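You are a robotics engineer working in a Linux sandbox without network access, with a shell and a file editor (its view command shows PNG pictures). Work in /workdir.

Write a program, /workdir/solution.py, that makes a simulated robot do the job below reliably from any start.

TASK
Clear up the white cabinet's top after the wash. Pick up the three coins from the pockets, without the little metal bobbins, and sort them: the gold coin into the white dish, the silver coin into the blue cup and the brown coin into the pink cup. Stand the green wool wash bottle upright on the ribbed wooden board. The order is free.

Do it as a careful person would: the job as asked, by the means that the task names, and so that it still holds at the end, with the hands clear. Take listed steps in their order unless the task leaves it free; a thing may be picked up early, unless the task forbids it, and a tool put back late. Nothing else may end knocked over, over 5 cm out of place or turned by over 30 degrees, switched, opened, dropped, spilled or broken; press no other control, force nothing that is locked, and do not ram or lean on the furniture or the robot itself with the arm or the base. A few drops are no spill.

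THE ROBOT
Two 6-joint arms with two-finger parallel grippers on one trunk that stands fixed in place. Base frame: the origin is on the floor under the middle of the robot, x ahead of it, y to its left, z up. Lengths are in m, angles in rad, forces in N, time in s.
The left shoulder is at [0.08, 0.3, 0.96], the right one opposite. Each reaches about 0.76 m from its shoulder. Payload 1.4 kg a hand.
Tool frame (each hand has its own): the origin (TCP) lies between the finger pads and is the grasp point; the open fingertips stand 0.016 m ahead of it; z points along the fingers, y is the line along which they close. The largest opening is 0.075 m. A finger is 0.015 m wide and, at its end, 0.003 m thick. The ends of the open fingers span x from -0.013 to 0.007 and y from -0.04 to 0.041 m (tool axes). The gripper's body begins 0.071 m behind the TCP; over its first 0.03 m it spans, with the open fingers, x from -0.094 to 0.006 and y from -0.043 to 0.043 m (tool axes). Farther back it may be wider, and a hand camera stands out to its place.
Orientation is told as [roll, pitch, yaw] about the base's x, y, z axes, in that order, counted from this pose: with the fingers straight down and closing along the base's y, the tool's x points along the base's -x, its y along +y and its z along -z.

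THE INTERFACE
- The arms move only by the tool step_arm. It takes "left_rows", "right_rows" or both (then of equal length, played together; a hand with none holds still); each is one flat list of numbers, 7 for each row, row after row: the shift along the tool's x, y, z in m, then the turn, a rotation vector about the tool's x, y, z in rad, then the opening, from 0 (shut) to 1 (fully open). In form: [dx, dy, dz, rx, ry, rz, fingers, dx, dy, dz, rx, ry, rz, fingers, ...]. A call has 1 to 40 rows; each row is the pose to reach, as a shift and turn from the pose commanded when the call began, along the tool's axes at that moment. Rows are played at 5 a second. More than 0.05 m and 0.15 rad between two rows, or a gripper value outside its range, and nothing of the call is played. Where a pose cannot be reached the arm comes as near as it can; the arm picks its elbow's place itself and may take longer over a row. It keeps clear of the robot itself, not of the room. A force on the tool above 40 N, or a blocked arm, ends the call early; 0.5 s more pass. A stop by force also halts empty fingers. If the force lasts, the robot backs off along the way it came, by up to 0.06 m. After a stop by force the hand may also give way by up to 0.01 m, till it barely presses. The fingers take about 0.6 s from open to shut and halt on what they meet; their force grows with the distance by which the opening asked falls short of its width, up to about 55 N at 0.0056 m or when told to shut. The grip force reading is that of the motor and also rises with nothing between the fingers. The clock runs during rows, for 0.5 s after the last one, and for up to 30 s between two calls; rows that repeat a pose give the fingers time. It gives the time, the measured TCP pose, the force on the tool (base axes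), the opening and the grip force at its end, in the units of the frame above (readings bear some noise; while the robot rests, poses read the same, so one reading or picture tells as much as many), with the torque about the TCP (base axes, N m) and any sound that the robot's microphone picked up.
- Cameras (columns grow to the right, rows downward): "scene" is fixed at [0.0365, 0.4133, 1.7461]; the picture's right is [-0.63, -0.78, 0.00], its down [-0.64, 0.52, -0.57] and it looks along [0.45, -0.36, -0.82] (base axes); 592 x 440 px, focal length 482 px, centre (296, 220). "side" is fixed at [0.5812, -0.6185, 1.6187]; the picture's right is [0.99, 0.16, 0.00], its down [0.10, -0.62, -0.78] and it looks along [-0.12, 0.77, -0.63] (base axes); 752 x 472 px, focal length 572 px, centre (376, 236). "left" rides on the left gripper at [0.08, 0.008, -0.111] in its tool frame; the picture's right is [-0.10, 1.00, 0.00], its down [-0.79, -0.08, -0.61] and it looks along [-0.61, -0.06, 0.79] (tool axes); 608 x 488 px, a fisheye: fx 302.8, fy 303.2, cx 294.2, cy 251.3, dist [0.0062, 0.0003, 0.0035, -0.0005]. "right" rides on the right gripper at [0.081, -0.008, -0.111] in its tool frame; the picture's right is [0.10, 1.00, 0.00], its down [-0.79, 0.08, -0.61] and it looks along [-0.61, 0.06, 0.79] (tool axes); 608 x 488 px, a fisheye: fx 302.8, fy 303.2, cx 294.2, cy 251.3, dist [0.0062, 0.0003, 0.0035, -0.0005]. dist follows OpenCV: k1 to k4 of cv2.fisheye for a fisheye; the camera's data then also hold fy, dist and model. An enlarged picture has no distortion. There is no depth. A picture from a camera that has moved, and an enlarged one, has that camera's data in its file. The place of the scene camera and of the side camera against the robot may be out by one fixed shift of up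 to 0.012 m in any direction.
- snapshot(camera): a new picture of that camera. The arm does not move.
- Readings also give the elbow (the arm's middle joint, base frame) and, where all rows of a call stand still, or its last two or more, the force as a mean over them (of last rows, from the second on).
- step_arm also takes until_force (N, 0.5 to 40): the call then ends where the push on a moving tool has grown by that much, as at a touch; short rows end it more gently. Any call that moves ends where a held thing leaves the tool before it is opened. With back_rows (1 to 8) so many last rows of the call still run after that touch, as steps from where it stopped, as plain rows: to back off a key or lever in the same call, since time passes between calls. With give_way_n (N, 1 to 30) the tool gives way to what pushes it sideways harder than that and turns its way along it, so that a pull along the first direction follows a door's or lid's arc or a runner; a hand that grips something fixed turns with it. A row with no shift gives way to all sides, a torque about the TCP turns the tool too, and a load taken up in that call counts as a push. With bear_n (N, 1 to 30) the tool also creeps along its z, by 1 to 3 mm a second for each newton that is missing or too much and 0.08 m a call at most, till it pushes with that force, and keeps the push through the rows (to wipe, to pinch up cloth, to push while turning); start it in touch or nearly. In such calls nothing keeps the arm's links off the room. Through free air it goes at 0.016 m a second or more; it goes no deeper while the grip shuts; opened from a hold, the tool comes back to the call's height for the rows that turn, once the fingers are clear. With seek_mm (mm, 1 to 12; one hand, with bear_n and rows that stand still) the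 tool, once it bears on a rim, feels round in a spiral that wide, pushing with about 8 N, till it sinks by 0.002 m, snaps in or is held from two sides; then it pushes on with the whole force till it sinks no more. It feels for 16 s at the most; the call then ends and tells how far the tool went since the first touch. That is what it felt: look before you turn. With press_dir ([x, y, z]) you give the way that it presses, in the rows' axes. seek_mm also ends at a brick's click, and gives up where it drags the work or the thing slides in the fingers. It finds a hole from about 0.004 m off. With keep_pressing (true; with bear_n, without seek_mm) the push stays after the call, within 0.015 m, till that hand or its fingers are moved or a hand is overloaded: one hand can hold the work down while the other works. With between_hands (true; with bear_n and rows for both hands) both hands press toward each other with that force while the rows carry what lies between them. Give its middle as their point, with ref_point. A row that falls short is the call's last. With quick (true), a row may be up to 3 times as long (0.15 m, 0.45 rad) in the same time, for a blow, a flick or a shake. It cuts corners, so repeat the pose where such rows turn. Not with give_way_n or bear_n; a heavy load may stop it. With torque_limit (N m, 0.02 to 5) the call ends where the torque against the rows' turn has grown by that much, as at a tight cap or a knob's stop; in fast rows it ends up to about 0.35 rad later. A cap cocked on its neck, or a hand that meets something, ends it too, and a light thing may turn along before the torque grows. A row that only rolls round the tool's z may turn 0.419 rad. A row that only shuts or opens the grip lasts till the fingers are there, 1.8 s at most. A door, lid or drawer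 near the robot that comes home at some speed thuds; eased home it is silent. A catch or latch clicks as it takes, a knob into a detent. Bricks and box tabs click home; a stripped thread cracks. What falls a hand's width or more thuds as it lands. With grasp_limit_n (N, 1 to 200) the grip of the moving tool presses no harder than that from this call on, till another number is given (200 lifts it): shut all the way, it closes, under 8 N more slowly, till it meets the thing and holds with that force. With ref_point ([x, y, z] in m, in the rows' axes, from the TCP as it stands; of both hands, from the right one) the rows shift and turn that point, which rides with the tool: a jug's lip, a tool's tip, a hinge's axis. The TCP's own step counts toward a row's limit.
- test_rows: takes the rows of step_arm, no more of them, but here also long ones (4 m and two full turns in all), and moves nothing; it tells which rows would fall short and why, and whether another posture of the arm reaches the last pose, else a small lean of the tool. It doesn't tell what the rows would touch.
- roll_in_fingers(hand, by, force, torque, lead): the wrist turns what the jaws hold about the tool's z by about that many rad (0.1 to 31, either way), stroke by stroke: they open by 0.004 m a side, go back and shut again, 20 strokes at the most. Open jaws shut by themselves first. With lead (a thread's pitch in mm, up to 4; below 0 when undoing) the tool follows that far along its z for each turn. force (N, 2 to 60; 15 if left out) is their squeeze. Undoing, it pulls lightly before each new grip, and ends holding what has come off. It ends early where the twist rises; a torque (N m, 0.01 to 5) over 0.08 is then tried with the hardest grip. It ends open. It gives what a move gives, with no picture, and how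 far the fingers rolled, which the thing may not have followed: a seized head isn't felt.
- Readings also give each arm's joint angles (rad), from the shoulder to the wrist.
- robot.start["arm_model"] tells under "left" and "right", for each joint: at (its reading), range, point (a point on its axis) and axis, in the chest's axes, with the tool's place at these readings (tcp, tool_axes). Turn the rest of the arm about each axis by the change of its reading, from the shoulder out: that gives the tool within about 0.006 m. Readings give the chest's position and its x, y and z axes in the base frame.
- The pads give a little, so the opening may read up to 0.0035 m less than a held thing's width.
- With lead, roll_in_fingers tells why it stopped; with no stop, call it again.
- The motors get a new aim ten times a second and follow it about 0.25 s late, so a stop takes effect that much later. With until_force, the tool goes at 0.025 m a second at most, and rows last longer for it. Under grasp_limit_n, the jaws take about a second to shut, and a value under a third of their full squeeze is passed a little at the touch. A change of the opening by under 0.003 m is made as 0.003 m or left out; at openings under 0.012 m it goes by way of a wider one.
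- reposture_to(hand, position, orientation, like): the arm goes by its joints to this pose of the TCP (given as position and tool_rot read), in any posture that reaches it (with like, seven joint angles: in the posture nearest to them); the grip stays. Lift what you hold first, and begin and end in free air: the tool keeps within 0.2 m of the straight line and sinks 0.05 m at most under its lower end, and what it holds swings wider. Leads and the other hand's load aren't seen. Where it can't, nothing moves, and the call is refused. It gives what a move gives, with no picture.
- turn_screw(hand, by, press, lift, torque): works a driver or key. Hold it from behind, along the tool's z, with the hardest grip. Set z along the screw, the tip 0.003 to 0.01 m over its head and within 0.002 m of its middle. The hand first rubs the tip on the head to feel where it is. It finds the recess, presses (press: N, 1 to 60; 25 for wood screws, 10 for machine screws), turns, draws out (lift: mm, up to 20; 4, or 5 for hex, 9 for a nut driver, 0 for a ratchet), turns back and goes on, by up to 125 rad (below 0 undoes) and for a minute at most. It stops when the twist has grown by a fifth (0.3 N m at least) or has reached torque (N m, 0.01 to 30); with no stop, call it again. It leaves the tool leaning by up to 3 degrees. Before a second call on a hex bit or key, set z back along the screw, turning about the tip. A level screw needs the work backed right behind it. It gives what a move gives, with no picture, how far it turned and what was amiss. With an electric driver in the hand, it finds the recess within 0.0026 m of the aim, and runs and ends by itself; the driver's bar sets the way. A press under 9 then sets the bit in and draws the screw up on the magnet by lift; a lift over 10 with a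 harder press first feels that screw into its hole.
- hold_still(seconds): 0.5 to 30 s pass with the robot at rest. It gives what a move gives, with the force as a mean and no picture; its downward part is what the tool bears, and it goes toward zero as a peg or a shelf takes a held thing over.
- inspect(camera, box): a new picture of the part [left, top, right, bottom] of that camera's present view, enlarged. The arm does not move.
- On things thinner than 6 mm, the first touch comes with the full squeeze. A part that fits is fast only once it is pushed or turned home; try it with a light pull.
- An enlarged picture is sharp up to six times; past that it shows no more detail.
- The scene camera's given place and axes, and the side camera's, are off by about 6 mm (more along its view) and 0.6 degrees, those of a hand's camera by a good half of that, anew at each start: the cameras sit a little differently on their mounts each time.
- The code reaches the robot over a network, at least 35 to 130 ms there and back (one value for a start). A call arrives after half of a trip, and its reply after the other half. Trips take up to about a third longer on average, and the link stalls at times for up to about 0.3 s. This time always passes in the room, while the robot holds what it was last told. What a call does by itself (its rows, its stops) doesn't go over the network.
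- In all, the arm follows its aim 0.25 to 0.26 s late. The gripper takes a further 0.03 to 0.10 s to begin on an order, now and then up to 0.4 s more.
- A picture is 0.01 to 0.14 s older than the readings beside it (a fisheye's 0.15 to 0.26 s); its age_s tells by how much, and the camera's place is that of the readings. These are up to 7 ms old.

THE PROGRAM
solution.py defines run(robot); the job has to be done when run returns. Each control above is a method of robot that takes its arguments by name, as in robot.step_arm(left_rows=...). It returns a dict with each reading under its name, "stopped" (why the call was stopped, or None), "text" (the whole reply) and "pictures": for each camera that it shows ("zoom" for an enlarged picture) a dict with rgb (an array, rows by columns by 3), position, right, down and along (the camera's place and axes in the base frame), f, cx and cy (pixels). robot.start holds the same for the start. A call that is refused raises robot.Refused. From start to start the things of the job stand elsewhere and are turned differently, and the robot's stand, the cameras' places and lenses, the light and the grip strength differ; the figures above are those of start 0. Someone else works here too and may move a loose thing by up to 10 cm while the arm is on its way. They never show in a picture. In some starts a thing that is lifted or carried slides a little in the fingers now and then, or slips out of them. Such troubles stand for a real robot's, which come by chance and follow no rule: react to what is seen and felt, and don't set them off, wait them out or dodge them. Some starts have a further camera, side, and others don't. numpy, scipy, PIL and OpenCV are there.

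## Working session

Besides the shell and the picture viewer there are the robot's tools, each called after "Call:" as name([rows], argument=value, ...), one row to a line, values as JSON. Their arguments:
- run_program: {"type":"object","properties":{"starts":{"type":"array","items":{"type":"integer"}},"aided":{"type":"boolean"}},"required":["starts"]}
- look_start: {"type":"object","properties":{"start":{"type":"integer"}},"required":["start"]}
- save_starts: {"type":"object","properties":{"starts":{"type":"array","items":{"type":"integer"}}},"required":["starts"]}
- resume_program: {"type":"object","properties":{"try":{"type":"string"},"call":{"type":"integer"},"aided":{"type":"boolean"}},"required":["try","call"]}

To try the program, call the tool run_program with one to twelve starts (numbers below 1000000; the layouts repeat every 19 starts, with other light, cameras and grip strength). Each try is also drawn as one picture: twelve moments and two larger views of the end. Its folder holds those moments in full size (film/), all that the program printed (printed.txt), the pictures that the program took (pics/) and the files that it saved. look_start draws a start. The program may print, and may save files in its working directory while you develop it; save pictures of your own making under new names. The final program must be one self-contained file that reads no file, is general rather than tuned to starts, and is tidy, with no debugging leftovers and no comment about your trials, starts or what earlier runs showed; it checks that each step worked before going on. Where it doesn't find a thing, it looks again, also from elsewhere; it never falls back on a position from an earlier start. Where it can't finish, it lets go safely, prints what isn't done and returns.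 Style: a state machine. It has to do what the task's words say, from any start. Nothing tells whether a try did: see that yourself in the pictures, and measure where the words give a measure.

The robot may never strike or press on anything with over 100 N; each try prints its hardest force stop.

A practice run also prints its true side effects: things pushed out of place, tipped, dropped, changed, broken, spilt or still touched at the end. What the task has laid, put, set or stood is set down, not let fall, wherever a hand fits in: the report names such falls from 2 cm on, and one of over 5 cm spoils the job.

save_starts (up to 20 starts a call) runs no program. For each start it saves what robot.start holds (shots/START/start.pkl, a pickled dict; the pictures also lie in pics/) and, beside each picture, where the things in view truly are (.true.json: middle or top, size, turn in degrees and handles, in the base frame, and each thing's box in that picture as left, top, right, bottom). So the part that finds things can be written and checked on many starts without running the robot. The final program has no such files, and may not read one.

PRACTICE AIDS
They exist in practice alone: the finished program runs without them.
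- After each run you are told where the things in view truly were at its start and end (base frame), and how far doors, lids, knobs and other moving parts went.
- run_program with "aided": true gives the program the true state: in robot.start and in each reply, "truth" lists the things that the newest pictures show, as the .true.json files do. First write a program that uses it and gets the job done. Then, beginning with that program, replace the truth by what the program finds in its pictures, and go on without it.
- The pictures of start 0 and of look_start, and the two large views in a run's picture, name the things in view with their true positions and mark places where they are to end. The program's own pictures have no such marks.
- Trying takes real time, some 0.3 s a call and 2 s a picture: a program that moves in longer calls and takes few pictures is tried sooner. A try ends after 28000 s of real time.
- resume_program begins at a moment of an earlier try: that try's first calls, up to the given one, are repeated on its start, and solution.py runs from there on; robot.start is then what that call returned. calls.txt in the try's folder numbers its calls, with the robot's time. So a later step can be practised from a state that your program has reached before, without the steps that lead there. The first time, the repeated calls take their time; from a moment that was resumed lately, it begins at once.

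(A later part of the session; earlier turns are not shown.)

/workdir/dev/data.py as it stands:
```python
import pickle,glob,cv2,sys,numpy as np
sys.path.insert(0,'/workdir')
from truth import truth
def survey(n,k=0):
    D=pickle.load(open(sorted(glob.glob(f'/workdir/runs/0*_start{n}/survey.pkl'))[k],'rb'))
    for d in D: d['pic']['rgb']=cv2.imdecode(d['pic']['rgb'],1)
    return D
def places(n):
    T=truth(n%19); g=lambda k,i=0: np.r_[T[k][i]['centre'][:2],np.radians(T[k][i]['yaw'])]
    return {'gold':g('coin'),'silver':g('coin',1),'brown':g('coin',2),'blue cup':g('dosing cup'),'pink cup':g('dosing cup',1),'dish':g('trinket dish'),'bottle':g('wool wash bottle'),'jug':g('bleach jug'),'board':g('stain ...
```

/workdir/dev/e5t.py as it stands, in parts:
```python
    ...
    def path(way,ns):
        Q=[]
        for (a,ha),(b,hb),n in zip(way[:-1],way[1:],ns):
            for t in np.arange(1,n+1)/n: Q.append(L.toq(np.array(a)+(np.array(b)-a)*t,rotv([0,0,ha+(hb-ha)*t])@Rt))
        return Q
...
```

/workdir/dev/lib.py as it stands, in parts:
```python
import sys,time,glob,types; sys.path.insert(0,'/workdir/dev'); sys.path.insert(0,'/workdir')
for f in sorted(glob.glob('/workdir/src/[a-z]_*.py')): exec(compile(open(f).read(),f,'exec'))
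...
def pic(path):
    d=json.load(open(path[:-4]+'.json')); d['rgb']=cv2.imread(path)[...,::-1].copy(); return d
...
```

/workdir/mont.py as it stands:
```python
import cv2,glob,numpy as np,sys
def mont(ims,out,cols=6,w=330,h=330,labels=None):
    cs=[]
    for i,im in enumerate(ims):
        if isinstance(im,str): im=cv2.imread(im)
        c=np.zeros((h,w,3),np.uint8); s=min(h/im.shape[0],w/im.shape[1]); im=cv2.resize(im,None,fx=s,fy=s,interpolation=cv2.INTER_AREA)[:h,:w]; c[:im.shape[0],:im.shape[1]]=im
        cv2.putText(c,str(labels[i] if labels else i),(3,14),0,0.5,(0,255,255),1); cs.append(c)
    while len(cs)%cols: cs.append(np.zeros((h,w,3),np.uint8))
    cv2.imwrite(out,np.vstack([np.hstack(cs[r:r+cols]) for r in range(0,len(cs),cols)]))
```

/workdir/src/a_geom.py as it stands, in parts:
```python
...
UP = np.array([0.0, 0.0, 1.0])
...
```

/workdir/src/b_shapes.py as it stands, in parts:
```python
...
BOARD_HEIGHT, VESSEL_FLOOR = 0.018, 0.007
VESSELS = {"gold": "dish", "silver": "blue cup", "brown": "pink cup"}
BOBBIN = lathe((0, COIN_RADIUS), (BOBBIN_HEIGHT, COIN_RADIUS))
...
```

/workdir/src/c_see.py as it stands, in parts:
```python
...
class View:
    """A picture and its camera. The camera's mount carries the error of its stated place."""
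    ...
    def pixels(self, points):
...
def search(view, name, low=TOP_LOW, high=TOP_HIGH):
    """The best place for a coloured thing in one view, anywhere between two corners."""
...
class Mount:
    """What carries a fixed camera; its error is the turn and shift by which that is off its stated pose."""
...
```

Call:
run_program(starts=[110,111,112,113,114,115,116,117,118,119,120,121])

```text
start 110: the program ran to its end; ended at 241 s after 141 calls; force stops 0; side effects: none; picture: runs/036_start110/film.png
truly, at the start (base frame, m): coin middle [0.46, 0.047, 0.883], turned -90.0 degrees; trinket dish middle [0.646, -0.011, 0.882], turned -110.0 degrees; coin middle [0.44, 0.127, 0.883], turned -90.0 degrees; dosing cup middle [0.655, 0.188, 0.901], turned 5.0 degrees; coin middle [0.44, 0.207, 0.883], turned -90.0 degrees; dosing cup middle [0.54, 0.257, 0.901], turned -90.0 degrees; wool wash bottle middle [0.786, 0.202, 0.993], turned -57.0 degrees; stain board middle [0.474, 0.439, 0.879], turned -10.0 degrees; bobbin middle [0.44, 0.207, 0.876], turned -90.0 degrees; steel bobbin middle [0.44, 0.127, 0.876], turned -90.0 degrees; steel bobbin middle [0.46, 0.047, 0.876], turned -90.0 degrees; bleach jug middle [0.62, 0.469, 1.053], turned -90.0 degrees; butane regulator middle [0.587, 0.395, 0.609], turned to 0.0 degrees (shut 90.0, open 0.0); vinegar bottle middle [0.541, 0.149, 0.575], turned -88.0 degrees; washer cancel button middle [0.33, 0.714, 0.75], slid to -0.0 (shut 0.0, open 0.004)
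truly, at the end (base frame, m): coin middle [0.642, -0.028, 0.879], turned -40.0 degrees; trinket dish middle [0.646, -0.01, 0.882], turned -110.0 degrees; coin middle [0.658, 0.188, 0.875], turned -50.0 degrees; dosing cup middle [0.655, 0.188, 0.901], turned 5.0 degrees; dosing cup middle [0.54, 0.257, 0.901], turned -90.0 degrees; wool wash bottle middle [0.474, 0.435, 1.011], turned -56.0 degrees; stain board middle [0.474, 0.439, 0.879], turned -10.0 degrees; wool wash bottle cap middle [0.477, 0.431, 1.146], turned -56.0 degrees; bobbin middle [0.44, 0.207, 0.876], turned -90.0 degrees; steel bobbin middle [0.439, 0.127, 0.876], turned -90.0 degrees; steel bobbin middle [0.46, 0.047, 0.876], turned -90.0 degrees; bleach jug cap middle [0.62, 0.47, 1.227], turned -90.0 degrees; bleach jug middle [0.62, 0.469, 1.053], turned -90.0 degrees
truly, parts that move: butane regulator turns from 90 (shut) to 0 (open) degrees: 0 at the start, 0 to 0 on the way, 0 at the end; washer cancel button slides from 0 (shut) to 4 (open) mm: -0 at the start, -0 to -0 on the way, -0 at the end; washer wall switch turns from -7 (shut) to 7 (open) degrees: 7 at the start, 7 to 7 on the way, 7 at the end

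start 111: the program ran to its end; ended at 230 s after 143 calls; force stops 0; side effects: none; picture: runs/036_start111/film.png
truly, at the start (base frame, m): coin middle [0.41, -0.083, 0.883], turned -90.0 degrees; trinket dish middle [0.621, -0.133, 0.882], turned -58.0 degrees; coin middle [0.39, -0.003, 0.883], turned -90.0 degrees; dosing cup middle [0.463, 0.023, 0.901], turned 103.0 degrees; coin middle [0.39, 0.077, 0.883], turned -90.0 degrees; dosing cup middle [0.49, 0.127, 0.901], turned -90.0 degrees; wool wash bottle middle [0.745, 0.171, 0.993], turned -179.0 degrees; stain board middle [0.427, 0.273, 0.879], turned -4.0 degrees; bobbin middle [0.39, 0.077, 0.876], turned -90.0 degrees; steel bobbin middle [0.41, -0.083, 0.876], turned -90.0 degrees; steel bobbin middle [0.39, -0.003, 0.876], turned -90.0 degrees; bleach jug middle [0.57, 0.319, 1.053], turned -90.0 degrees; washer cancel button middle [0.28, 0.564, 0.75], slid to -0.0 (shut 0.0, open 0.004); limescale remover bottle middle [0.398, -0.196, 0.555], turned -94.0 degrees; floor cleaner bottle middle [0.402, -0.103, 0.58], turned -93.0 degrees; washer start button middle [0.28, 0.611, 0.75], slid to -0.0 (shut 0.0, open 0.004)
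truly, at the end (base frame, m): coin middle [0.613, -0.136, 0.879], turned -82.0 degrees; trinket dish middle [0.621, -0.133, 0.882], turned -58.0 degrees; coin middle [0.458, 0.024, 0.875], turned -90.0 degrees; dosing cup middle [0.463, 0.023, 0.901], turned 103.0 degrees; coin middle [0.481, 0.127, 0.875], turned -129.0 degrees; dosing cup middle [0.49, 0.127, 0.901], turned -90.0 degrees; wool wash bottle middle [0.425, 0.268, 1.011], turned 140.0 degrees; stain board middle [0.427, 0.273, 0.879], turned -4.0 degrees; wool wash bottle cap middle [0.421, 0.271, 1.146], turned 140.0 degrees; bleach jug cap middle [0.57, 0.32, 1.227], turned -90.0 degrees; bobbin middle [0.39, 0.078, 0.876], turned -91.0 degrees; bleach jug middle [0.57, 0.319, 1.053], turned -90.0 degrees; steel bobbin middle [0.41, -0.083, 0.876], turned -90.0 degrees; steel bobbin middle [0.39, -0.005, 0.876], turned -89.0 degrees
truly, parts that move: washer cancel button slides from 0 (shut) to 4 (open) mm: -0 at the start, -0 to -0 on the way, -0 at the end; washer start button slides from 0 (shut) to 4 (open) mm: -0 at the start, -0 to -0 on the way, -0 at the end; washer wall switch turns from -7 (shut) to 7 (open) degrees: 7 at the start, 7 to 7 on the way, 7 at the end

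start 112: the program ran to its end; ended at 228 s after 141 calls; force stops 0; side effects: none; picture: runs/036_start112/film.png
truly, at the start (base frame, m): coin middle [0.416, -0.2, 0.883], turned -90.0 degrees; trinket dish middle [0.672, -0.218, 0.882], turned -37.0 degrees; coin middle [0.396, -0.12, 0.883], turned -90.0 degrees; dosing cup middle [0.633, 0.006, 0.901], turned -11.0 degrees; coin middle [0.396, -0.04, 0.883], turned -90.0 degrees; dosing cup middle [0.489, 0.058, 0.901], turned 26.0 degrees; wool wash bottle middle [0.647, 0.105, 0.993], turned 3.0 degrees; stain board middle [0.462, 0.27, 0.879], turned 164.0 degrees; steel bobbin middle [0.416, -0.2, 0.876], turned -90.0 degrees; steel bobbin middle [0.396, -0.12, 0.876], turned -90.0 degrees; bobbin middle [0.396, -0.04, 0.876], turned -90.0 degrees; washer cancel button middle [0.33, 0.614, 0.75], slid to -0.0 (shut 0.0, open 0.004); bleach jug middle [0.62, 0.369, 1.053], turned -90.0 degrees; washer start button middle [0.33, 0.662, 0.75], slid to -0.0 (shut 0.0, open 0.004); butane regulator middle [0.587, 0.295, 0.609], turned to 0.0 degrees (shut 90.0, open 0.0); floor cleaner bottle middle [0.452, -0.053, 0.58], turned -93.0 degrees
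truly, at the end (base frame, m): coin middle [0.668, -0.212, 0.879], turned -84.0 degrees; trinket dish middle [0.672, -0.218, 0.882], turned -37.0 degrees; coin middle [0.633, 0.01, 0.875], turned -84.0 degrees; dosing cup middle [0.633, 0.006, 0.901], turned -11.0 degrees; dosing cup middle [0.487, 0.058, 0.901], turned 26.0 degrees; wool wash bottle middle [0.458, 0.272, 1.011], turned 2.0 degrees; stain board middle [0.462, 0.27, 0.879], turned 164.0 degrees; wool wash bottle cap middle [0.463, 0.272, 1.146], turned 2.0 degrees; steel bobbin middle [0.416, -0.2, 0.876], turned -90.0 degrees; steel bobbin middle [0.396, -0.12, 0.876], turned -90.0 degrees; bobbin middle [0.395, -0.039, 0.876], turned -90.0 degrees; bleach jug cap middle [0.62, 0.37, 1.227], turned -90.0 degrees; bleach jug middle [0.62, 0.369, 1.053], turned -90.0 degrees
truly, parts that move: washer cancel button slides from 0 (shut) to 4 (open) mm: -0 at the start, -0 to -0 on the way, -0 at the end; washer start button slides from 0 (shut) to 4 (open) mm: -0 at the start, -0 to -0 on the way, -0 at the end; butane regulator turns from 90 (shut) to 0 (open) degrees: 0 at the start, 0 to 0 on the way, 0 at the end; hot tap turns from 0 (shut) to 120 (open) degrees: 0 at the start, 0 to 0 on the way, 0 at the end; washer wall switch turns from -7 (shut) to 7 (open) degrees: 7 at the start, 7 to 7 on the way, 7 at the end

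start 113: the program ran to its end; ended at 216 s after 137 calls; force stops 0; side effects: none; picture: runs/036_start113/film.png
truly, at the start (base frame, m): coin middle [0.46, -0.089, 0.883], turned -90.0 degrees; trinket dish middle [0.562, -0.146, 0.882], turned -115.0 degrees; coin middle [0.44, -0.009, 0.883], turned -90.0 degrees; dosing cup middle [0.643, 0.04, 0.901], turned -46.0 degrees; coin middle [0.44, 0.071, 0.883], turned -90.0 degrees; dosing cup middle [0.54, 0.121, 0.901], turned -90.0 degrees; wool wash bottle middle [0.736, 0.252, 0.993], turned 95.0 degrees; stain board middle [0.446, 0.292, 0.879], turned -26.0 degrees; steel bobbin middle [0.46, -0.089, 0.876], turned -90.0 degrees; bobbin middle [0.44, 0.071, 0.876], turned -90.0 degrees; steel bobbin middle [0.44, -0.009, 0.876], turned -90.0 degrees; washer cancel button middle [0.33, 0.614, 0.75], slid to -0.0 (shut 0.0, open 0.004); bleach jug middle [0.62, 0.369, 1.053], turned -90.0 degrees; washer start button middle [0.33, 0.662, 0.75], slid to -0.0 (shut 0.0, open 0.004); butane regulator middle [0.587, 0.295, 0.609], turned to 0.0 degrees (shut 90.0, open 0.0); limescale remover bottle middle [0.533, -0.147, 0.555], turned -91.0 degrees
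truly, at the end (base frame, m): coin middle [0.56, -0.145, 0.879], turned -116.0 degrees; trinket dish middle [0.562, -0.146, 0.882], turned -115.0 degrees; coin middle [0.651, 0.046, 0.875], turned -86.0 degrees; dosing cup middle [0.644, 0.041, 0.901], turned -46.0 degrees; coin middle [0.534, 0.121, 0.875], turned -47.0 degrees; dosing cup middle [0.54, 0.121, 0.901], turned -90.0 degrees; wool wash bottle middle [0.44, 0.296, 1.011], turned 81.0 degrees; stain board middle [0.446, 0.292, 0.879], turned -26.0 degrees; wool wash bottle cap middle [0.441, 0.3, 1.146], turned 81.0 degrees; bobbin middle [0.44, 0.071, 0.876], turned -90.0 degrees; steel bobbin middle [0.46, -0.089, 0.876], turned -90.0 degrees; bleach jug cap middle [0.62, 0.37, 1.227], turned -90.0 degrees; bleach jug middle [0.62, 0.369, 1.053], turned -90.0 degrees; steel bobbin middle [0.44, -0.009, 0.876], turned -90.0 degrees
truly, parts that move: washer cancel button slides from 0 (shut) to 4 (open) mm: -0 at the start, -0 to -0 on the way, -0 at the end; washer start button slides from 0 (shut) to 4 (open) mm: -0 at the start, -0 to -0 on the way, -0 at the end; butane regulator turns from 90 (shut) to 0 (open) degrees: 0 at the start, 0 to 0 on the way, 0 at the end; washer wall switch turns from -7 (shut) to 7 (open) degrees: 7 at the start, 7 to 7 on the way, 7 at the end

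start 114: the program ran to its end; ended at 224 s after 142 calls; force stops 0; side effects: none; picture: runs/036_start114/film.png
truly, at the start (base frame, m): coin middle [0.46, -0.035, 0.883], turned -90.0 degrees; trinket dish middle [0.633, -0.052, 0.882], turned -148.0 degrees; coin middle [0.44, 0.045, 0.883], turned -90.0 degrees; dosing cup middle [0.668, 0.099, 0.901], turned -83.0 degrees; coin middle [0.44, 0.125, 0.883], turned -90.0 degrees; dosing cup middle [0.64, 0.184, 0.901], turned -104.0 degrees; wool wash bottle middle [0.743, 0.211, 0.993], turned 85.0 degrees; stain board middle [0.44, 0.345, 0.879], turned -117.0 degrees; bobbin middle [0.44, 0.125, 0.876], turned -90.0 degrees; steel bobbin middle [0.44, 0.045, 0.876], turned -90.0 degrees; steel bobbin middle [0.46, -0.035, 0.876], turned -90.0 degrees; washer cancel button middle [0.33, 0.614, 0.75], slid to -0.0 (shut 0.0, open 0.004); bleach jug middle [0.62, 0.369, 1.053], turned -90.0 degrees; washer start button middle [0.33, 0.662, 0.75], slid to -0.0 (shut 0.0, open 0.004); butane regulator middle [0.587, 0.295, 0.609], turned to 0.0 degrees (shut 90.0, open 0.0); limescale remover bottle middle [0.448, -0.146, 0.555], turned -94.0 degrees
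truly, at the end (base frame, m): coin middle [0.633, -0.051, 0.879], turned -84.0 degrees; trinket dish middle [0.633, -0.052, 0.882], turned -148.0 degrees; coin middle [0.675, 0.099, 0.875], turned -51.0 degrees; dosing cup middle [0.669, 0.099, 0.901], turned -83.0 degrees; dosing cup middle [0.64, 0.184, 0.901], turned -103.0 degrees; wool wash bottle middle [0.439, 0.34, 1.011], turned 100.0 degrees; stain board middle [0.44, 0.345, 0.879], turned -117.0 degrees; wool wash bottle cap middle [0.438, 0.344, 1.146], turned 100.0 degrees; bobbin middle [0.44, 0.125, 0.876], turned -90.0 degrees; steel bobbin middle [0.44, 0.045, 0.876], turned -90.0 degrees; bleach jug cap middle [0.62, 0.37, 1.227], turned -90.0 degrees; steel bobbin middle [0.46, -0.035, 0.876], turned -90.0 degrees; bleach jug middle [0.62, 0.369, 1.053], turned -90.0 degrees
truly, parts that move: washer cancel button slides from 0 (shut) to 4 (open) mm: -0 at the start, -0 to -0 on the way, -0 at the end; washer start button slides from 0 (shut) to 4 (open) mm: -0 at the start, -0 to -0 on the way, -0 at the end; butane regulator turns from 90 (shut) to 0 (open) degrees: 0 at the start, 0 to 0 on the way, 0 at the end; washer wall switch turns from -7 (shut) to 7 (open) degrees: 7 at the start, 7 to 7 on the way, 7 at the end

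start 115: the program ran to its end; ended at 243 s after 144 calls; force stops 0; side effects: none; picture: runs/036_start115/film.png
truly, at the start (base frame, m): coin middle [0.46, -0.115, 0.883], turned -90.0 degrees; trinket dish middle [0.504, -0.23, 0.882], turned 19.0 degrees; coin middle [0.44, -0.035, 0.883], turned -90.0 degrees; dosing cup middle [0.512, 0.019, 0.901], turned 74.0 degrees; coin middle [0.44, 0.045, 0.883], turned -90.0 degrees; dosing cup middle [0.454, 0.103, 0.901], turned 91.0 degrees; wool wash bottle middle [0.805, 0.112, 0.993], turned -175.0 degrees; stain board middle [0.455, 0.299, 0.879], turned -173.0 degrees; steel bobbin middle [0.46, -0.115, 0.876], turned -90.0 degrees; bobbin middle [0.44, 0.045, 0.876], turned -90.0 degrees; steel bobbin middle [0.44, -0.035, 0.876], turned -90.0 degrees; washer cancel button middle [0.33, 0.614, 0.75], slid to -0.0 (shut 0.0, open 0.004); bleach jug middle [0.62, 0.369, 1.053], turned -90.0 degrees; washer start button middle [0.33, 0.662, 0.75], slid to -0.0 (shut 0.0, open 0.004); butane regulator middle [0.587, 0.295, 0.609], turned to 0.0 degrees (shut 90.0, open 0.0); limescale remover bottle middle [0.448, -0.146, 0.555], turned -94.0 degrees
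truly, at the end (base frame, m): coin middle [0.499, -0.232, 0.879], turned -120.0 degrees; trinket dish middle [0.504, -0.23, 0.882], turned 19.0 degrees; coin middle [0.503, 0.022, 0.875], turned -129.0 degrees; dosing cup middle [0.512, 0.019, 0.901], turned 74.0 degrees; coin middle [0.456, 0.103, 0.875], turned -126.0 degrees; dosing cup middle [0.454, 0.103, 0.901], turned 91.0 degrees; wool wash bottle middle [0.471, 0.295, 1.011], turned 178.0 degrees; stain board middle [0.455, 0.299, 0.879], turned -173.0 degrees; wool wash bottle cap middle [0.466, 0.295, 1.146], turned 178.0 degrees; steel bobbin middle [0.46, -0.115, 0.876], turned -90.0 degrees; bobbin middle [0.437, 0.045, 0.876], turned -93.0 degrees; steel bobbin middle [0.44, -0.035, 0.876], turned -90.0 degrees; bleach jug cap middle [0.62, 0.37, 1.227], turned -90.0 degrees; bleach jug middle [0.62, 0.369, 1.053], turned -90.0 degrees
truly, parts that move: washer cancel button slides from 0 (shut) to 4 (open) mm: -0 at the start, -0 to -0 on the way, -0 at the end; washer start button slides from 0 (shut) to 4 (open) mm: -0 at the start, -0 to -0 on the way, -0 at the end; butane regulator turns from 90 (shut) to 0 (open) degrees: 0 at the start, 0 to 0 on the way, 0 at the end; washer wall switch turns from -7 (shut) to 7 (open) degrees: 7 at the start, 7 to 7 on the way, 7 at the end

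start 116: the program ran to its end; ended at 283 s after 173 calls; force stops 0; side effects: none; picture: runs/036_start116/film.png
truly, at the start (base frame, m): coin middle [0.523, -0.1, 0.883], turned -90.0 degrees; trinket dish middle [0.626, -0.121, 0.882], turned -101.0 degrees; coin middle [0.503, -0.02, 0.883], turned -90.0 degrees; dosing cup middle [0.703, -0.003, 0.901], turned -22.0 degrees; coin middle [0.503, 0.06, 0.883], turned -90.0 degrees; dosing cup middle [0.603, 0.11, 0.901], turned -90.0 degrees; wool wash bottle middle [0.76, 0.239, 0.993], turned 140.0 degrees; stain board middle [0.588, 0.243, 0.879], turned -103.0 degrees; steel bobbin middle [0.523, -0.1, 0.876], turned -90.0 degrees; bobbin middle [0.503, 0.06, 0.876], turned -90.0 degrees; steel bobbin middle [0.503, -0.02, 0.876], turned -90.0 degrees; bleach jug middle [0.72, 0.469, 1.053], turned -90.0 degrees; butane regulator middle [0.687, 0.395, 0.609], turned to 0.0 degrees (shut 90.0, open 0.0); wool wash bottle cap middle [0.757, 0.242, 1.128], turned 140.0 degrees; vinegar bottle middle [0.641, 0.149, 0.575], turned -88.0 degrees; washer cancel button middle [0.43, 0.714, 0.75], slid to -0.0 (shut 0.0, open 0.004)
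truly, at the end (base frame, m): coin middle [0.628, -0.123, 0.879], turned -82.0 degrees; trinket dish middle [0.626, -0.12, 0.882], turned -101.0 degrees; coin middle [0.696, -0.003, 0.875], turned -162.0 degrees; dosing cup middle [0.703, -0.002, 0.901], turned -21.0 degrees; dosing cup middle [0.603, 0.11, 0.901], turned -90.0 degrees; wool wash bottle middle [0.596, 0.235, 1.011], turned 143.0 degrees; stain board middle [0.588, 0.243, 0.879], turned -103.0 degrees; wool wash bottle cap middle [0.593, 0.237, 1.146], turned 143.0 degrees; steel bobbin middle [0.523, -0.1, 0.876], turned -90.0 degrees; bobbin middle [0.503, 0.06, 0.876], turned -90.0 degrees; steel bobbin middle [0.503, -0.019, 0.876], turned -90.0 degrees
truly, parts that move: butane regulator turns from 90 (shut) to 0 (open) degrees: 0 at the start, 0 to 0 on the way, 0 at the end; washer cancel button slides from 0 (shut) to 4 (open) mm: -0 at the start, -0 to -0 on the way, -0 at the end; washer wall switch turns from -7 (shut) to 7 (open) degrees: 7 at the start, 7 to 7 on the way, 7 at the end
CARRY_BOTTLE: the left arm stopped: stopped in row 5 (left hand): the held thing left the tool; the commanded pose is now the measured one

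start 117: the program ran to its end; ended at 224 s after 141 calls; force stops 0; side effects: none; picture: runs/036_start117/film.png
truly, at the start (base frame, m): coin middle [0.46, 0.019, 0.883], turned -90.0 degrees; trinket dish middle [0.574, -0.118, 0.882], turned 112.0 degrees; coin middle [0.44, 0.099, 0.883], turned -90.0 degrees; dosing cup middle [0.544, 0.154, 0.901], turned -114.0 degrees; coin middle [0.44, 0.179, 0.883], turned -90.0 degrees; dosing cup middle [0.587, 0.273, 0.901], turned -57.0 degrees; wool wash bottle middle [0.771, 0.161, 0.993], turned -111.0 degrees; stain board middle [0.436, 0.467, 0.879], turned -35.0 degrees; bobbin middle [0.44, 0.179, 0.876], turned -90.0 degrees; steel bobbin middle [0.44, 0.099, 0.876], turned -90.0 degrees; steel bobbin middle [0.46, 0.019, 0.876], turned -90.0 degrees; bleach jug middle [0.62, 0.469, 1.053], turned -90.0 degrees; butane regulator middle [0.587, 0.395, 0.609], turned to 0.0 degrees (shut 90.0, open 0.0); vinegar bottle middle [0.541, 0.149, 0.575], turned -88.0 degrees; floor cleaner bottle middle [0.452, 0.047, 0.58], turned -93.0 degrees; washer cancel button middle [0.33, 0.714, 0.75], slid to -0.0 (shut 0.0, open 0.004)
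truly, at the end (base frame, m): coin middle [0.586, -0.111, 0.879], turned -135.0 degrees; trinket dish middle [0.573, -0.119, 0.882], turned 112.0 degrees; coin middle [0.543, 0.156, 0.875], turned -82.0 degrees; dosing cup middle [0.544, 0.154, 0.901], turned -114.0 degrees; dosing cup middle [0.587, 0.273, 0.901], turned -58.0 degrees; wool wash bottle middle [0.437, 0.461, 1.011], turned -104.0 degrees; stain board middle [0.436, 0.467, 0.879], turned -35.0 degrees; wool wash bottle cap middle [0.436, 0.456, 1.146], turned -104.0 degrees; bobbin middle [0.44, 0.179, 0.876], turned -90.0 degrees; steel bobbin middle [0.44, 0.099, 0.876], turned -90.0 degrees; steel bobbin middle [0.46, 0.019, 0.876], turned -90.0 degrees; bleach jug cap middle [0.62, 0.47, 1.227], turned -90.0 degrees; bleach jug middle [0.62, 0.469, 1.053], turned -90.0 degrees
truly, parts that move: butane regulator turns from 90 (shut) to 0 (open) degrees: 0 at the start, 0 to 0 on the way, 0 at the end; washer cancel button slides from 0 (shut) to 4 (open) mm: -0 at the start, -0 to -0 on the way, -0 at the end; washer wall switch turns from -7 (shut) to 7 (open) degrees: 7 at the start, 7 to 7 on the way, 7 at the end

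start 118: the program ran to its end; ended at 275 s after 173 calls; force stops 0; side effects: none; picture: runs/036_start118/film.png
truly, at the start (base frame, m): coin middle [0.581, -0.15, 0.883], turned -90.0 degrees; trinket dish middle [0.749, -0.179, 0.882], turned 151.0 degrees; coin middle [0.561, -0.07, 0.883], turned -90.0 degrees; dosing cup middle [0.727, -0.037, 0.901], turned -60.0 degrees; coin middle [0.561, 0.01, 0.883], turned -90.0 degrees; dosing cup middle [0.702, 0.056, 0.901], turned 18.0 degrees; wool wash bottle middle [0.796, 0.196, 0.993], turned 167.0 degrees; stain board middle [0.584, 0.203, 0.879], turned -118.0 degrees; steel bobbin middle [0.581, -0.15, 0.876], turned -90.0 degrees; steel bobbin middle [0.561, -0.07, 0.876], turned -90.0 degrees; bleach jug middle [0.62, 0.419, 1.053], turned -90.0 degrees; bobbin middle [0.561, 0.01, 0.876], turned -90.0 degrees; washer cancel button middle [0.33, 0.664, 0.75], slid to -0.0 (shut 0.0, open 0.004); butane regulator middle [0.587, 0.345, 0.609], turned to 0.0 degrees (shut 90.0, open 0.0); washer start button middle [0.33, 0.712, 0.75], slid to -0.0 (shut 0.0, open 0.004); cabinet left door middle [0.355, 0.35, 0.442], turned to 0.0 degrees (shut 0.0, open 105.0)
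truly, at the end (base frame, m): coin middle [0.754, -0.16, 0.879], turned -167.0 degrees; trinket dish middle [0.749, -0.179, 0.882], turned 151.0 degrees; coin middle [0.725, -0.036, 0.875], turned -20.0 degrees; dosing cup middle [0.727, -0.042, 0.901], turned -63.0 degrees; dosing cup middle [0.702, 0.056, 0.901], turned 18.0 degrees; wool wash bottle middle [0.58, 0.204, 1.011], turned 174.0 degrees; stain board middle [0.584, 0.203, 0.879], turned -118.0 degrees; wool wash bottle cap middle [0.575, 0.205, 1.146], turned 174.0 degrees; bleach jug cap middle [0.62, 0.42, 1.227], turned -90.0 degrees; bleach jug middle [0.62, 0.419, 1.053], turned -90.0 degrees; steel bobbin middle [0.581, -0.15, 0.876], turned -90.0 degrees; steel bobbin middle [0.561, -0.07, 0.876], turned -90.0 degrees
truly, parts that move: washer cancel button slides from 0 (shut) to 4 (open) mm: -0 at the start, -0 to -0 on the way, -0 at the end; butane regulator turns from 90 (shut) to 0 (open) degrees: 0 at the start, 0 to 0 on the way, 0 at the end; washer start button slides from 0 (shut) to 4 (open) mm: -0 at the start, -0 to -0 on the way, -0 at the end; cabinet left door turns from 0 (shut) to 105 (open) degrees: 0 at the start, 0 to 0 on the way, 0 at the end; hot tap turns from 0 (shut) to 120 (open) degrees: 0 at the start, 0 to 0 on the way, 0 at the end; washer wall switch turns from -7 (shut) to 7 (open) degrees: 7 at the start, 7 to 7 on the way, 7 at the end
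CARRY_BOTTLE: the left arm stopped: stopped in row 11 (left hand): the held thing left the tool; the commanded pose is now the measured one

start 119: the program ran to its end; ended at 222 s after 142 calls; force stops 0; side effects: none; picture: runs/036_start119/film.png
truly, at the start (base frame, m): coin middle [0.51, -0.049, 0.883], turned -90.0 degrees; trinket dish middle [0.635, -0.124, 0.882], turned -86.0 degrees; coin middle [0.49, 0.031, 0.883], turned -90.0 degrees; dosing cup middle [0.722, 0.049, 0.901], turned -163.0 degrees; coin middle [0.49, 0.111, 0.883], turned -90.0 degrees; dosing cup middle [0.585, 0.076, 0.901], turned -127.0 degrees; wool wash bottle middle [0.741, 0.185, 0.993], turned 116.0 degrees; stain board middle [0.53, 0.402, 0.879], turned -179.0 degrees; bobbin middle [0.49, 0.111, 0.876], turned -90.0 degrees; steel bobbin middle [0.51, -0.049, 0.876], turned -90.0 degrees; steel bobbin middle [0.49, 0.031, 0.876], turned -90.0 degrees; bleach jug middle [0.67, 0.419, 1.053], turned -90.0 degrees; washer cancel button middle [0.38, 0.664, 0.75], slid to -0.0 (shut 0.0, open 0.004); vinegar bottle middle [0.506, 0.099, 0.575], turned -88.0 degrees; wool wash bottle cap middle [0.739, 0.19, 1.128], turned 116.0 degrees; washer start button middle [0.38, 0.712, 0.75], slid to -0.0 (shut 0.0, open 0.004)
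truly, at the end (base frame, m): coin middle [0.629, -0.123, 0.879], turned -93.0 degrees; trinket dish middle [0.635, -0.124, 0.882], turned -86.0 degrees; coin middle [0.719, 0.068, 0.885], turned 161.0 degrees; dosing cup middle [0.722, 0.05, 0.901], turned -162.0 degrees; dosing cup middle [0.585, 0.076, 0.901], turned -127.0 degrees; wool wash bottle middle [0.529, 0.402, 1.011], turned 118.0 degrees; stain board middle [0.53, 0.402, 0.879], turned -179.0 degrees; wool wash bottle cap middle [0.526, 0.406, 1.146], turned 118.0 degrees; bobbin middle [0.49, 0.111, 0.876], turned -90.0 degrees; steel bobbin middle [0.49, 0.031, 0.876], turned -90.0 degrees; steel bobbin middle [0.51, -0.049, 0.876], turned -90.0 degrees; bleach jug cap middle [0.67, 0.42, 1.227], turned -90.0 degrees
truly, parts that move: washer cancel button slides from 0 (shut) to 4 (open) mm: -0 at the start, -0 to -0 on the way, -0 at the end; washer start button slides from 0 (shut) to 4 (open) mm: -0 at the start, -0 to -0 on the way, -0 at the end; washer wall switch turns from -7 (shut) to 7 (open) degrees: 7 at the start, 7 to 7 on the way, 7 at the end

start 120: the program ran to its end; ended at 222 s after 141 calls; force stops 0; side effects: none; picture: runs/036_start120/film.png
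truly, at the start (base frame, m): coin middle [0.536, -0.25, 0.883], turned -90.0 degrees; trinket dish middle [0.64, -0.297, 0.882], turned -78.0 degrees; coin middle [0.516, -0.17, 0.883], turned -90.0 degrees; dosing cup middle [0.587, -0.046, 0.901], turned 118.0 degrees; coin middle [0.516, -0.09, 0.883], turned -90.0 degrees; dosing cup middle [0.479, 0.001, 0.901], turned -115.0 degrees; wool wash bottle middle [0.818, -0.157, 0.993], turned 43.0 degrees; stain board middle [0.662, 0.092, 0.879], turned 100.0 degrees; steel bobbin middle [0.516, -0.17, 0.876], turned -90.0 degrees; steel bobbin middle [0.536, -0.25, 0.876], turned -90.0 degrees; bobbin middle [0.516, -0.09, 0.876], turned -90.0 degrees; bleach jug middle [0.57, 0.319, 1.053], turned -90.0 degrees; washer cancel button middle [0.28, 0.564, 0.75], slid to -0.0 (shut 0.0, open 0.004); washer start button middle [0.28, 0.611, 0.75], slid to -0.0 (shut 0.0, open 0.004); limescale remover bottle middle [0.398, -0.196, 0.555], turned -94.0 degrees; floor cleaner bottle middle [0.402, -0.103, 0.58], turned -93.0 degrees
truly, at the end (base frame, m): coin middle [0.638, -0.298, 0.879], turned -108.0 degrees; trinket dish middle [0.64, -0.297, 0.882], turned -78.0 degrees; coin middle [0.578, -0.045, 0.875], turned -97.0 degrees; dosing cup middle [0.586, -0.046, 0.901], turned 118.0 degrees; dosing cup middle [0.479, 0.001, 0.901], turned -115.0 degrees; wool wash bottle middle [0.661, 0.099, 1.011], turned 49.0 degrees; stain board middle [0.662, 0.092, 0.879], turned 100.0 degrees; bleach jug cap middle [0.57, 0.32, 1.227], turned -90.0 degrees; bleach jug middle [0.57, 0.319, 1.053], turned -90.0 degrees; steel bobbin middle [0.516, -0.17, 0.876], turned -90.0 degrees; steel bobbin middle [0.536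, -0.25, 0.876], turned -90.0 degrees; bobbin middle [0.515, -0.089, 0.876], turned -91.0 degrees; wool wash bottle cap middle [0.664, 0.102, 1.146], turned 49.0 degrees
truly, parts that move: washer cancel button slides from 0 (shut) to 4 (open) mm: -0 at the start, -0 to -0 on the way, -0 at the end; washer start button slides from 0 (shut) to 4 (open) mm: -0 at the start, -0 to -0 on the way, -0 at the end; hot tap turns from 0 (shut) to 120 (open) degrees: 0 at the start, 0 to 0 on the way, 0 at the end; washer wall switch turns from -7 (shut) to 7 (open) degrees: 7 at the start, 7 to 7 on the way, 7 at the end; gas cock turns from 90 (shut) to 0 (open) degrees: -0 at the start, -0 to -0 on the way, -0 at the end

start 121: the program ran to its end; ended at 226 s after 141 calls; force stops 0; side effects: none; picture: runs/036_start121/film.png
truly, at the start (base frame, m): coin middle [0.46, -0.166, 0.883], turned -90.0 degrees; trinket dish middle [0.616, -0.253, 0.882], turned -7.0 degrees; coin middle [0.44, -0.086, 0.883], turned -90.0 degrees; dosing cup middle [0.595, -0.099, 0.901], turned 173.0 degrees; coin middle [0.44, -0.006, 0.883], turned -90.0 degrees; dosing cup middle [0.51, 0.031, 0.901], turned 175.0 degrees; wool wash bottle middle [0.77, 0.004, 0.993], turned -72.0 degrees; stain board middle [0.441, 0.183, 0.879], turned 112.0 degrees; steel bobbin middle [0.46, -0.166, 0.876], turned -90.0 degrees; steel bobbin middle [0.44, -0.086, 0.876], turned -90.0 degrees; bobbin middle [0.44, -0.006, 0.876], turned -90.0 degrees; washer cancel button middle [0.33, 0.614, 0.75], slid to -0.0 (shut 0.0, open 0.004); bleach jug middle [0.62, 0.369, 1.053], turned -90.0 degrees; washer start button middle [0.33, 0.662, 0.75], slid to -0.0 (shut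 0.0, open 0.004); butane regulator middle [0.587, 0.295, 0.609], turned to 0.0 degrees (shut 90.0, open 0.0); floor cleaner bottle middle [0.452, -0.053, 0.58], turned -93.0 degrees
truly, at the end (base frame, m): coin middle [0.615, -0.256, 0.879], turned -85.0 degrees; trinket dish middle [0.616, -0.253, 0.882], turned -7.0 degrees; coin middle [0.595, -0.096, 0.875], turned -137.0 degrees; dosing cup middle [0.595, -0.099, 0.901], turned 173.0 degrees; coin middle [0.51, 0.029, 0.875], turned -50.0 degrees; dosing cup middle [0.51, 0.031, 0.901], turned 175.0 degrees; wool wash bottle middle [0.439, 0.178, 1.011], turned -54.0 degrees; stain board middle [0.441, 0.183, 0.879], turned 112.0 degrees; wool wash bottle cap middle [0.441, 0.174, 1.146], turned -54.0 degrees; steel bobbin middle [0.46, -0.166, 0.876], turned -90.0 degrees; steel bobbin middle [0.44, -0.086, 0.876], turned -90.0 degrees; bleach jug cap middle [0.62, 0.37, 1.227], turned -90.0 degrees; bobbin middle [0.44, -0.005, 0.876], turned -89.0 degrees; bleach jug middle [0.62, 0.369, 1.053], turned -90.0 degrees
truly, parts that move: washer cancel button slides from 0 (shut) to 4 (open) mm: -0 at the start, -0 to -0 on the way, -0 at the end; washer start button slides from 0 (shut) to 4 (open) mm: -0 at the start, -0 to -0 on the way, -0 at the end; butane regulator turns from 90 (shut) to 0 (open) degrees: 0 at the start, 0 to 0 on the way, 0 at the end; hot tap turns from 0 (shut) to 120 (open) degrees: 0 at the start, 0 to 0 on the way, 0 at the end; washer wall switch turns from -7 (shut) to 7 (open) degrees: 7 at the start, 7 to 7 on the way, 7 at the end
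```

```bash
cd /workdir && ls runs/036_start110 runs/036_start110/film; cat > dev/cups.py <<'E'
import sys; sys.path.insert(0,'/workdir/dev')
from lib import *
rows=[]
for d in sorted(glob.glob(f'runs/{sys.argv[1]}_*')):
    fs=sorted(glob.glob(d+'/pics/*_scene.png')); ims=[]
    v=View(pic(fs[-1]),Mount()); place,s=search(v,'pink cup')
    c=v.pixels(place[:3]+UP*0.05).round().astype(int)
    for f in (fs[1],fs[-1]):
        im=cv2.imread(f)[c[1]-20:c[1]+20,c[0]-20:c[0]+20]; im=(255*(im/255)**0.7).astype(np.uint8)
        ims.append(cv2.resize(im,(200,200),interpolation=cv2.INTER_CUBIC))
    im=np.hstack(ims); cv2.putText(im,d.split('start')[-1],(3,16),0,0.6,(0,0,0),2); rows.append(im)
while len(rows)%3: rows.append(rows[0]*0)
cv2.imwrite('/tmp/m.png',np.vstack([np.hstack(rows[i:i+3]) for i in range(0,len(rows),3)]))
E
python3 dev/cups.py 036
```

```text
runs/036_start110:
calls.txt
film
film.png
pics
printed.txt
solution.py

runs/036_start110/film:
00_0s.png
01_18s.png
02_47s.png
03_60s.png
04_82s.png
05_98s.png
06_116s.png
07_130s.png
08_158s.png
09_183s.png
10_228s.png
11_241s.png
```

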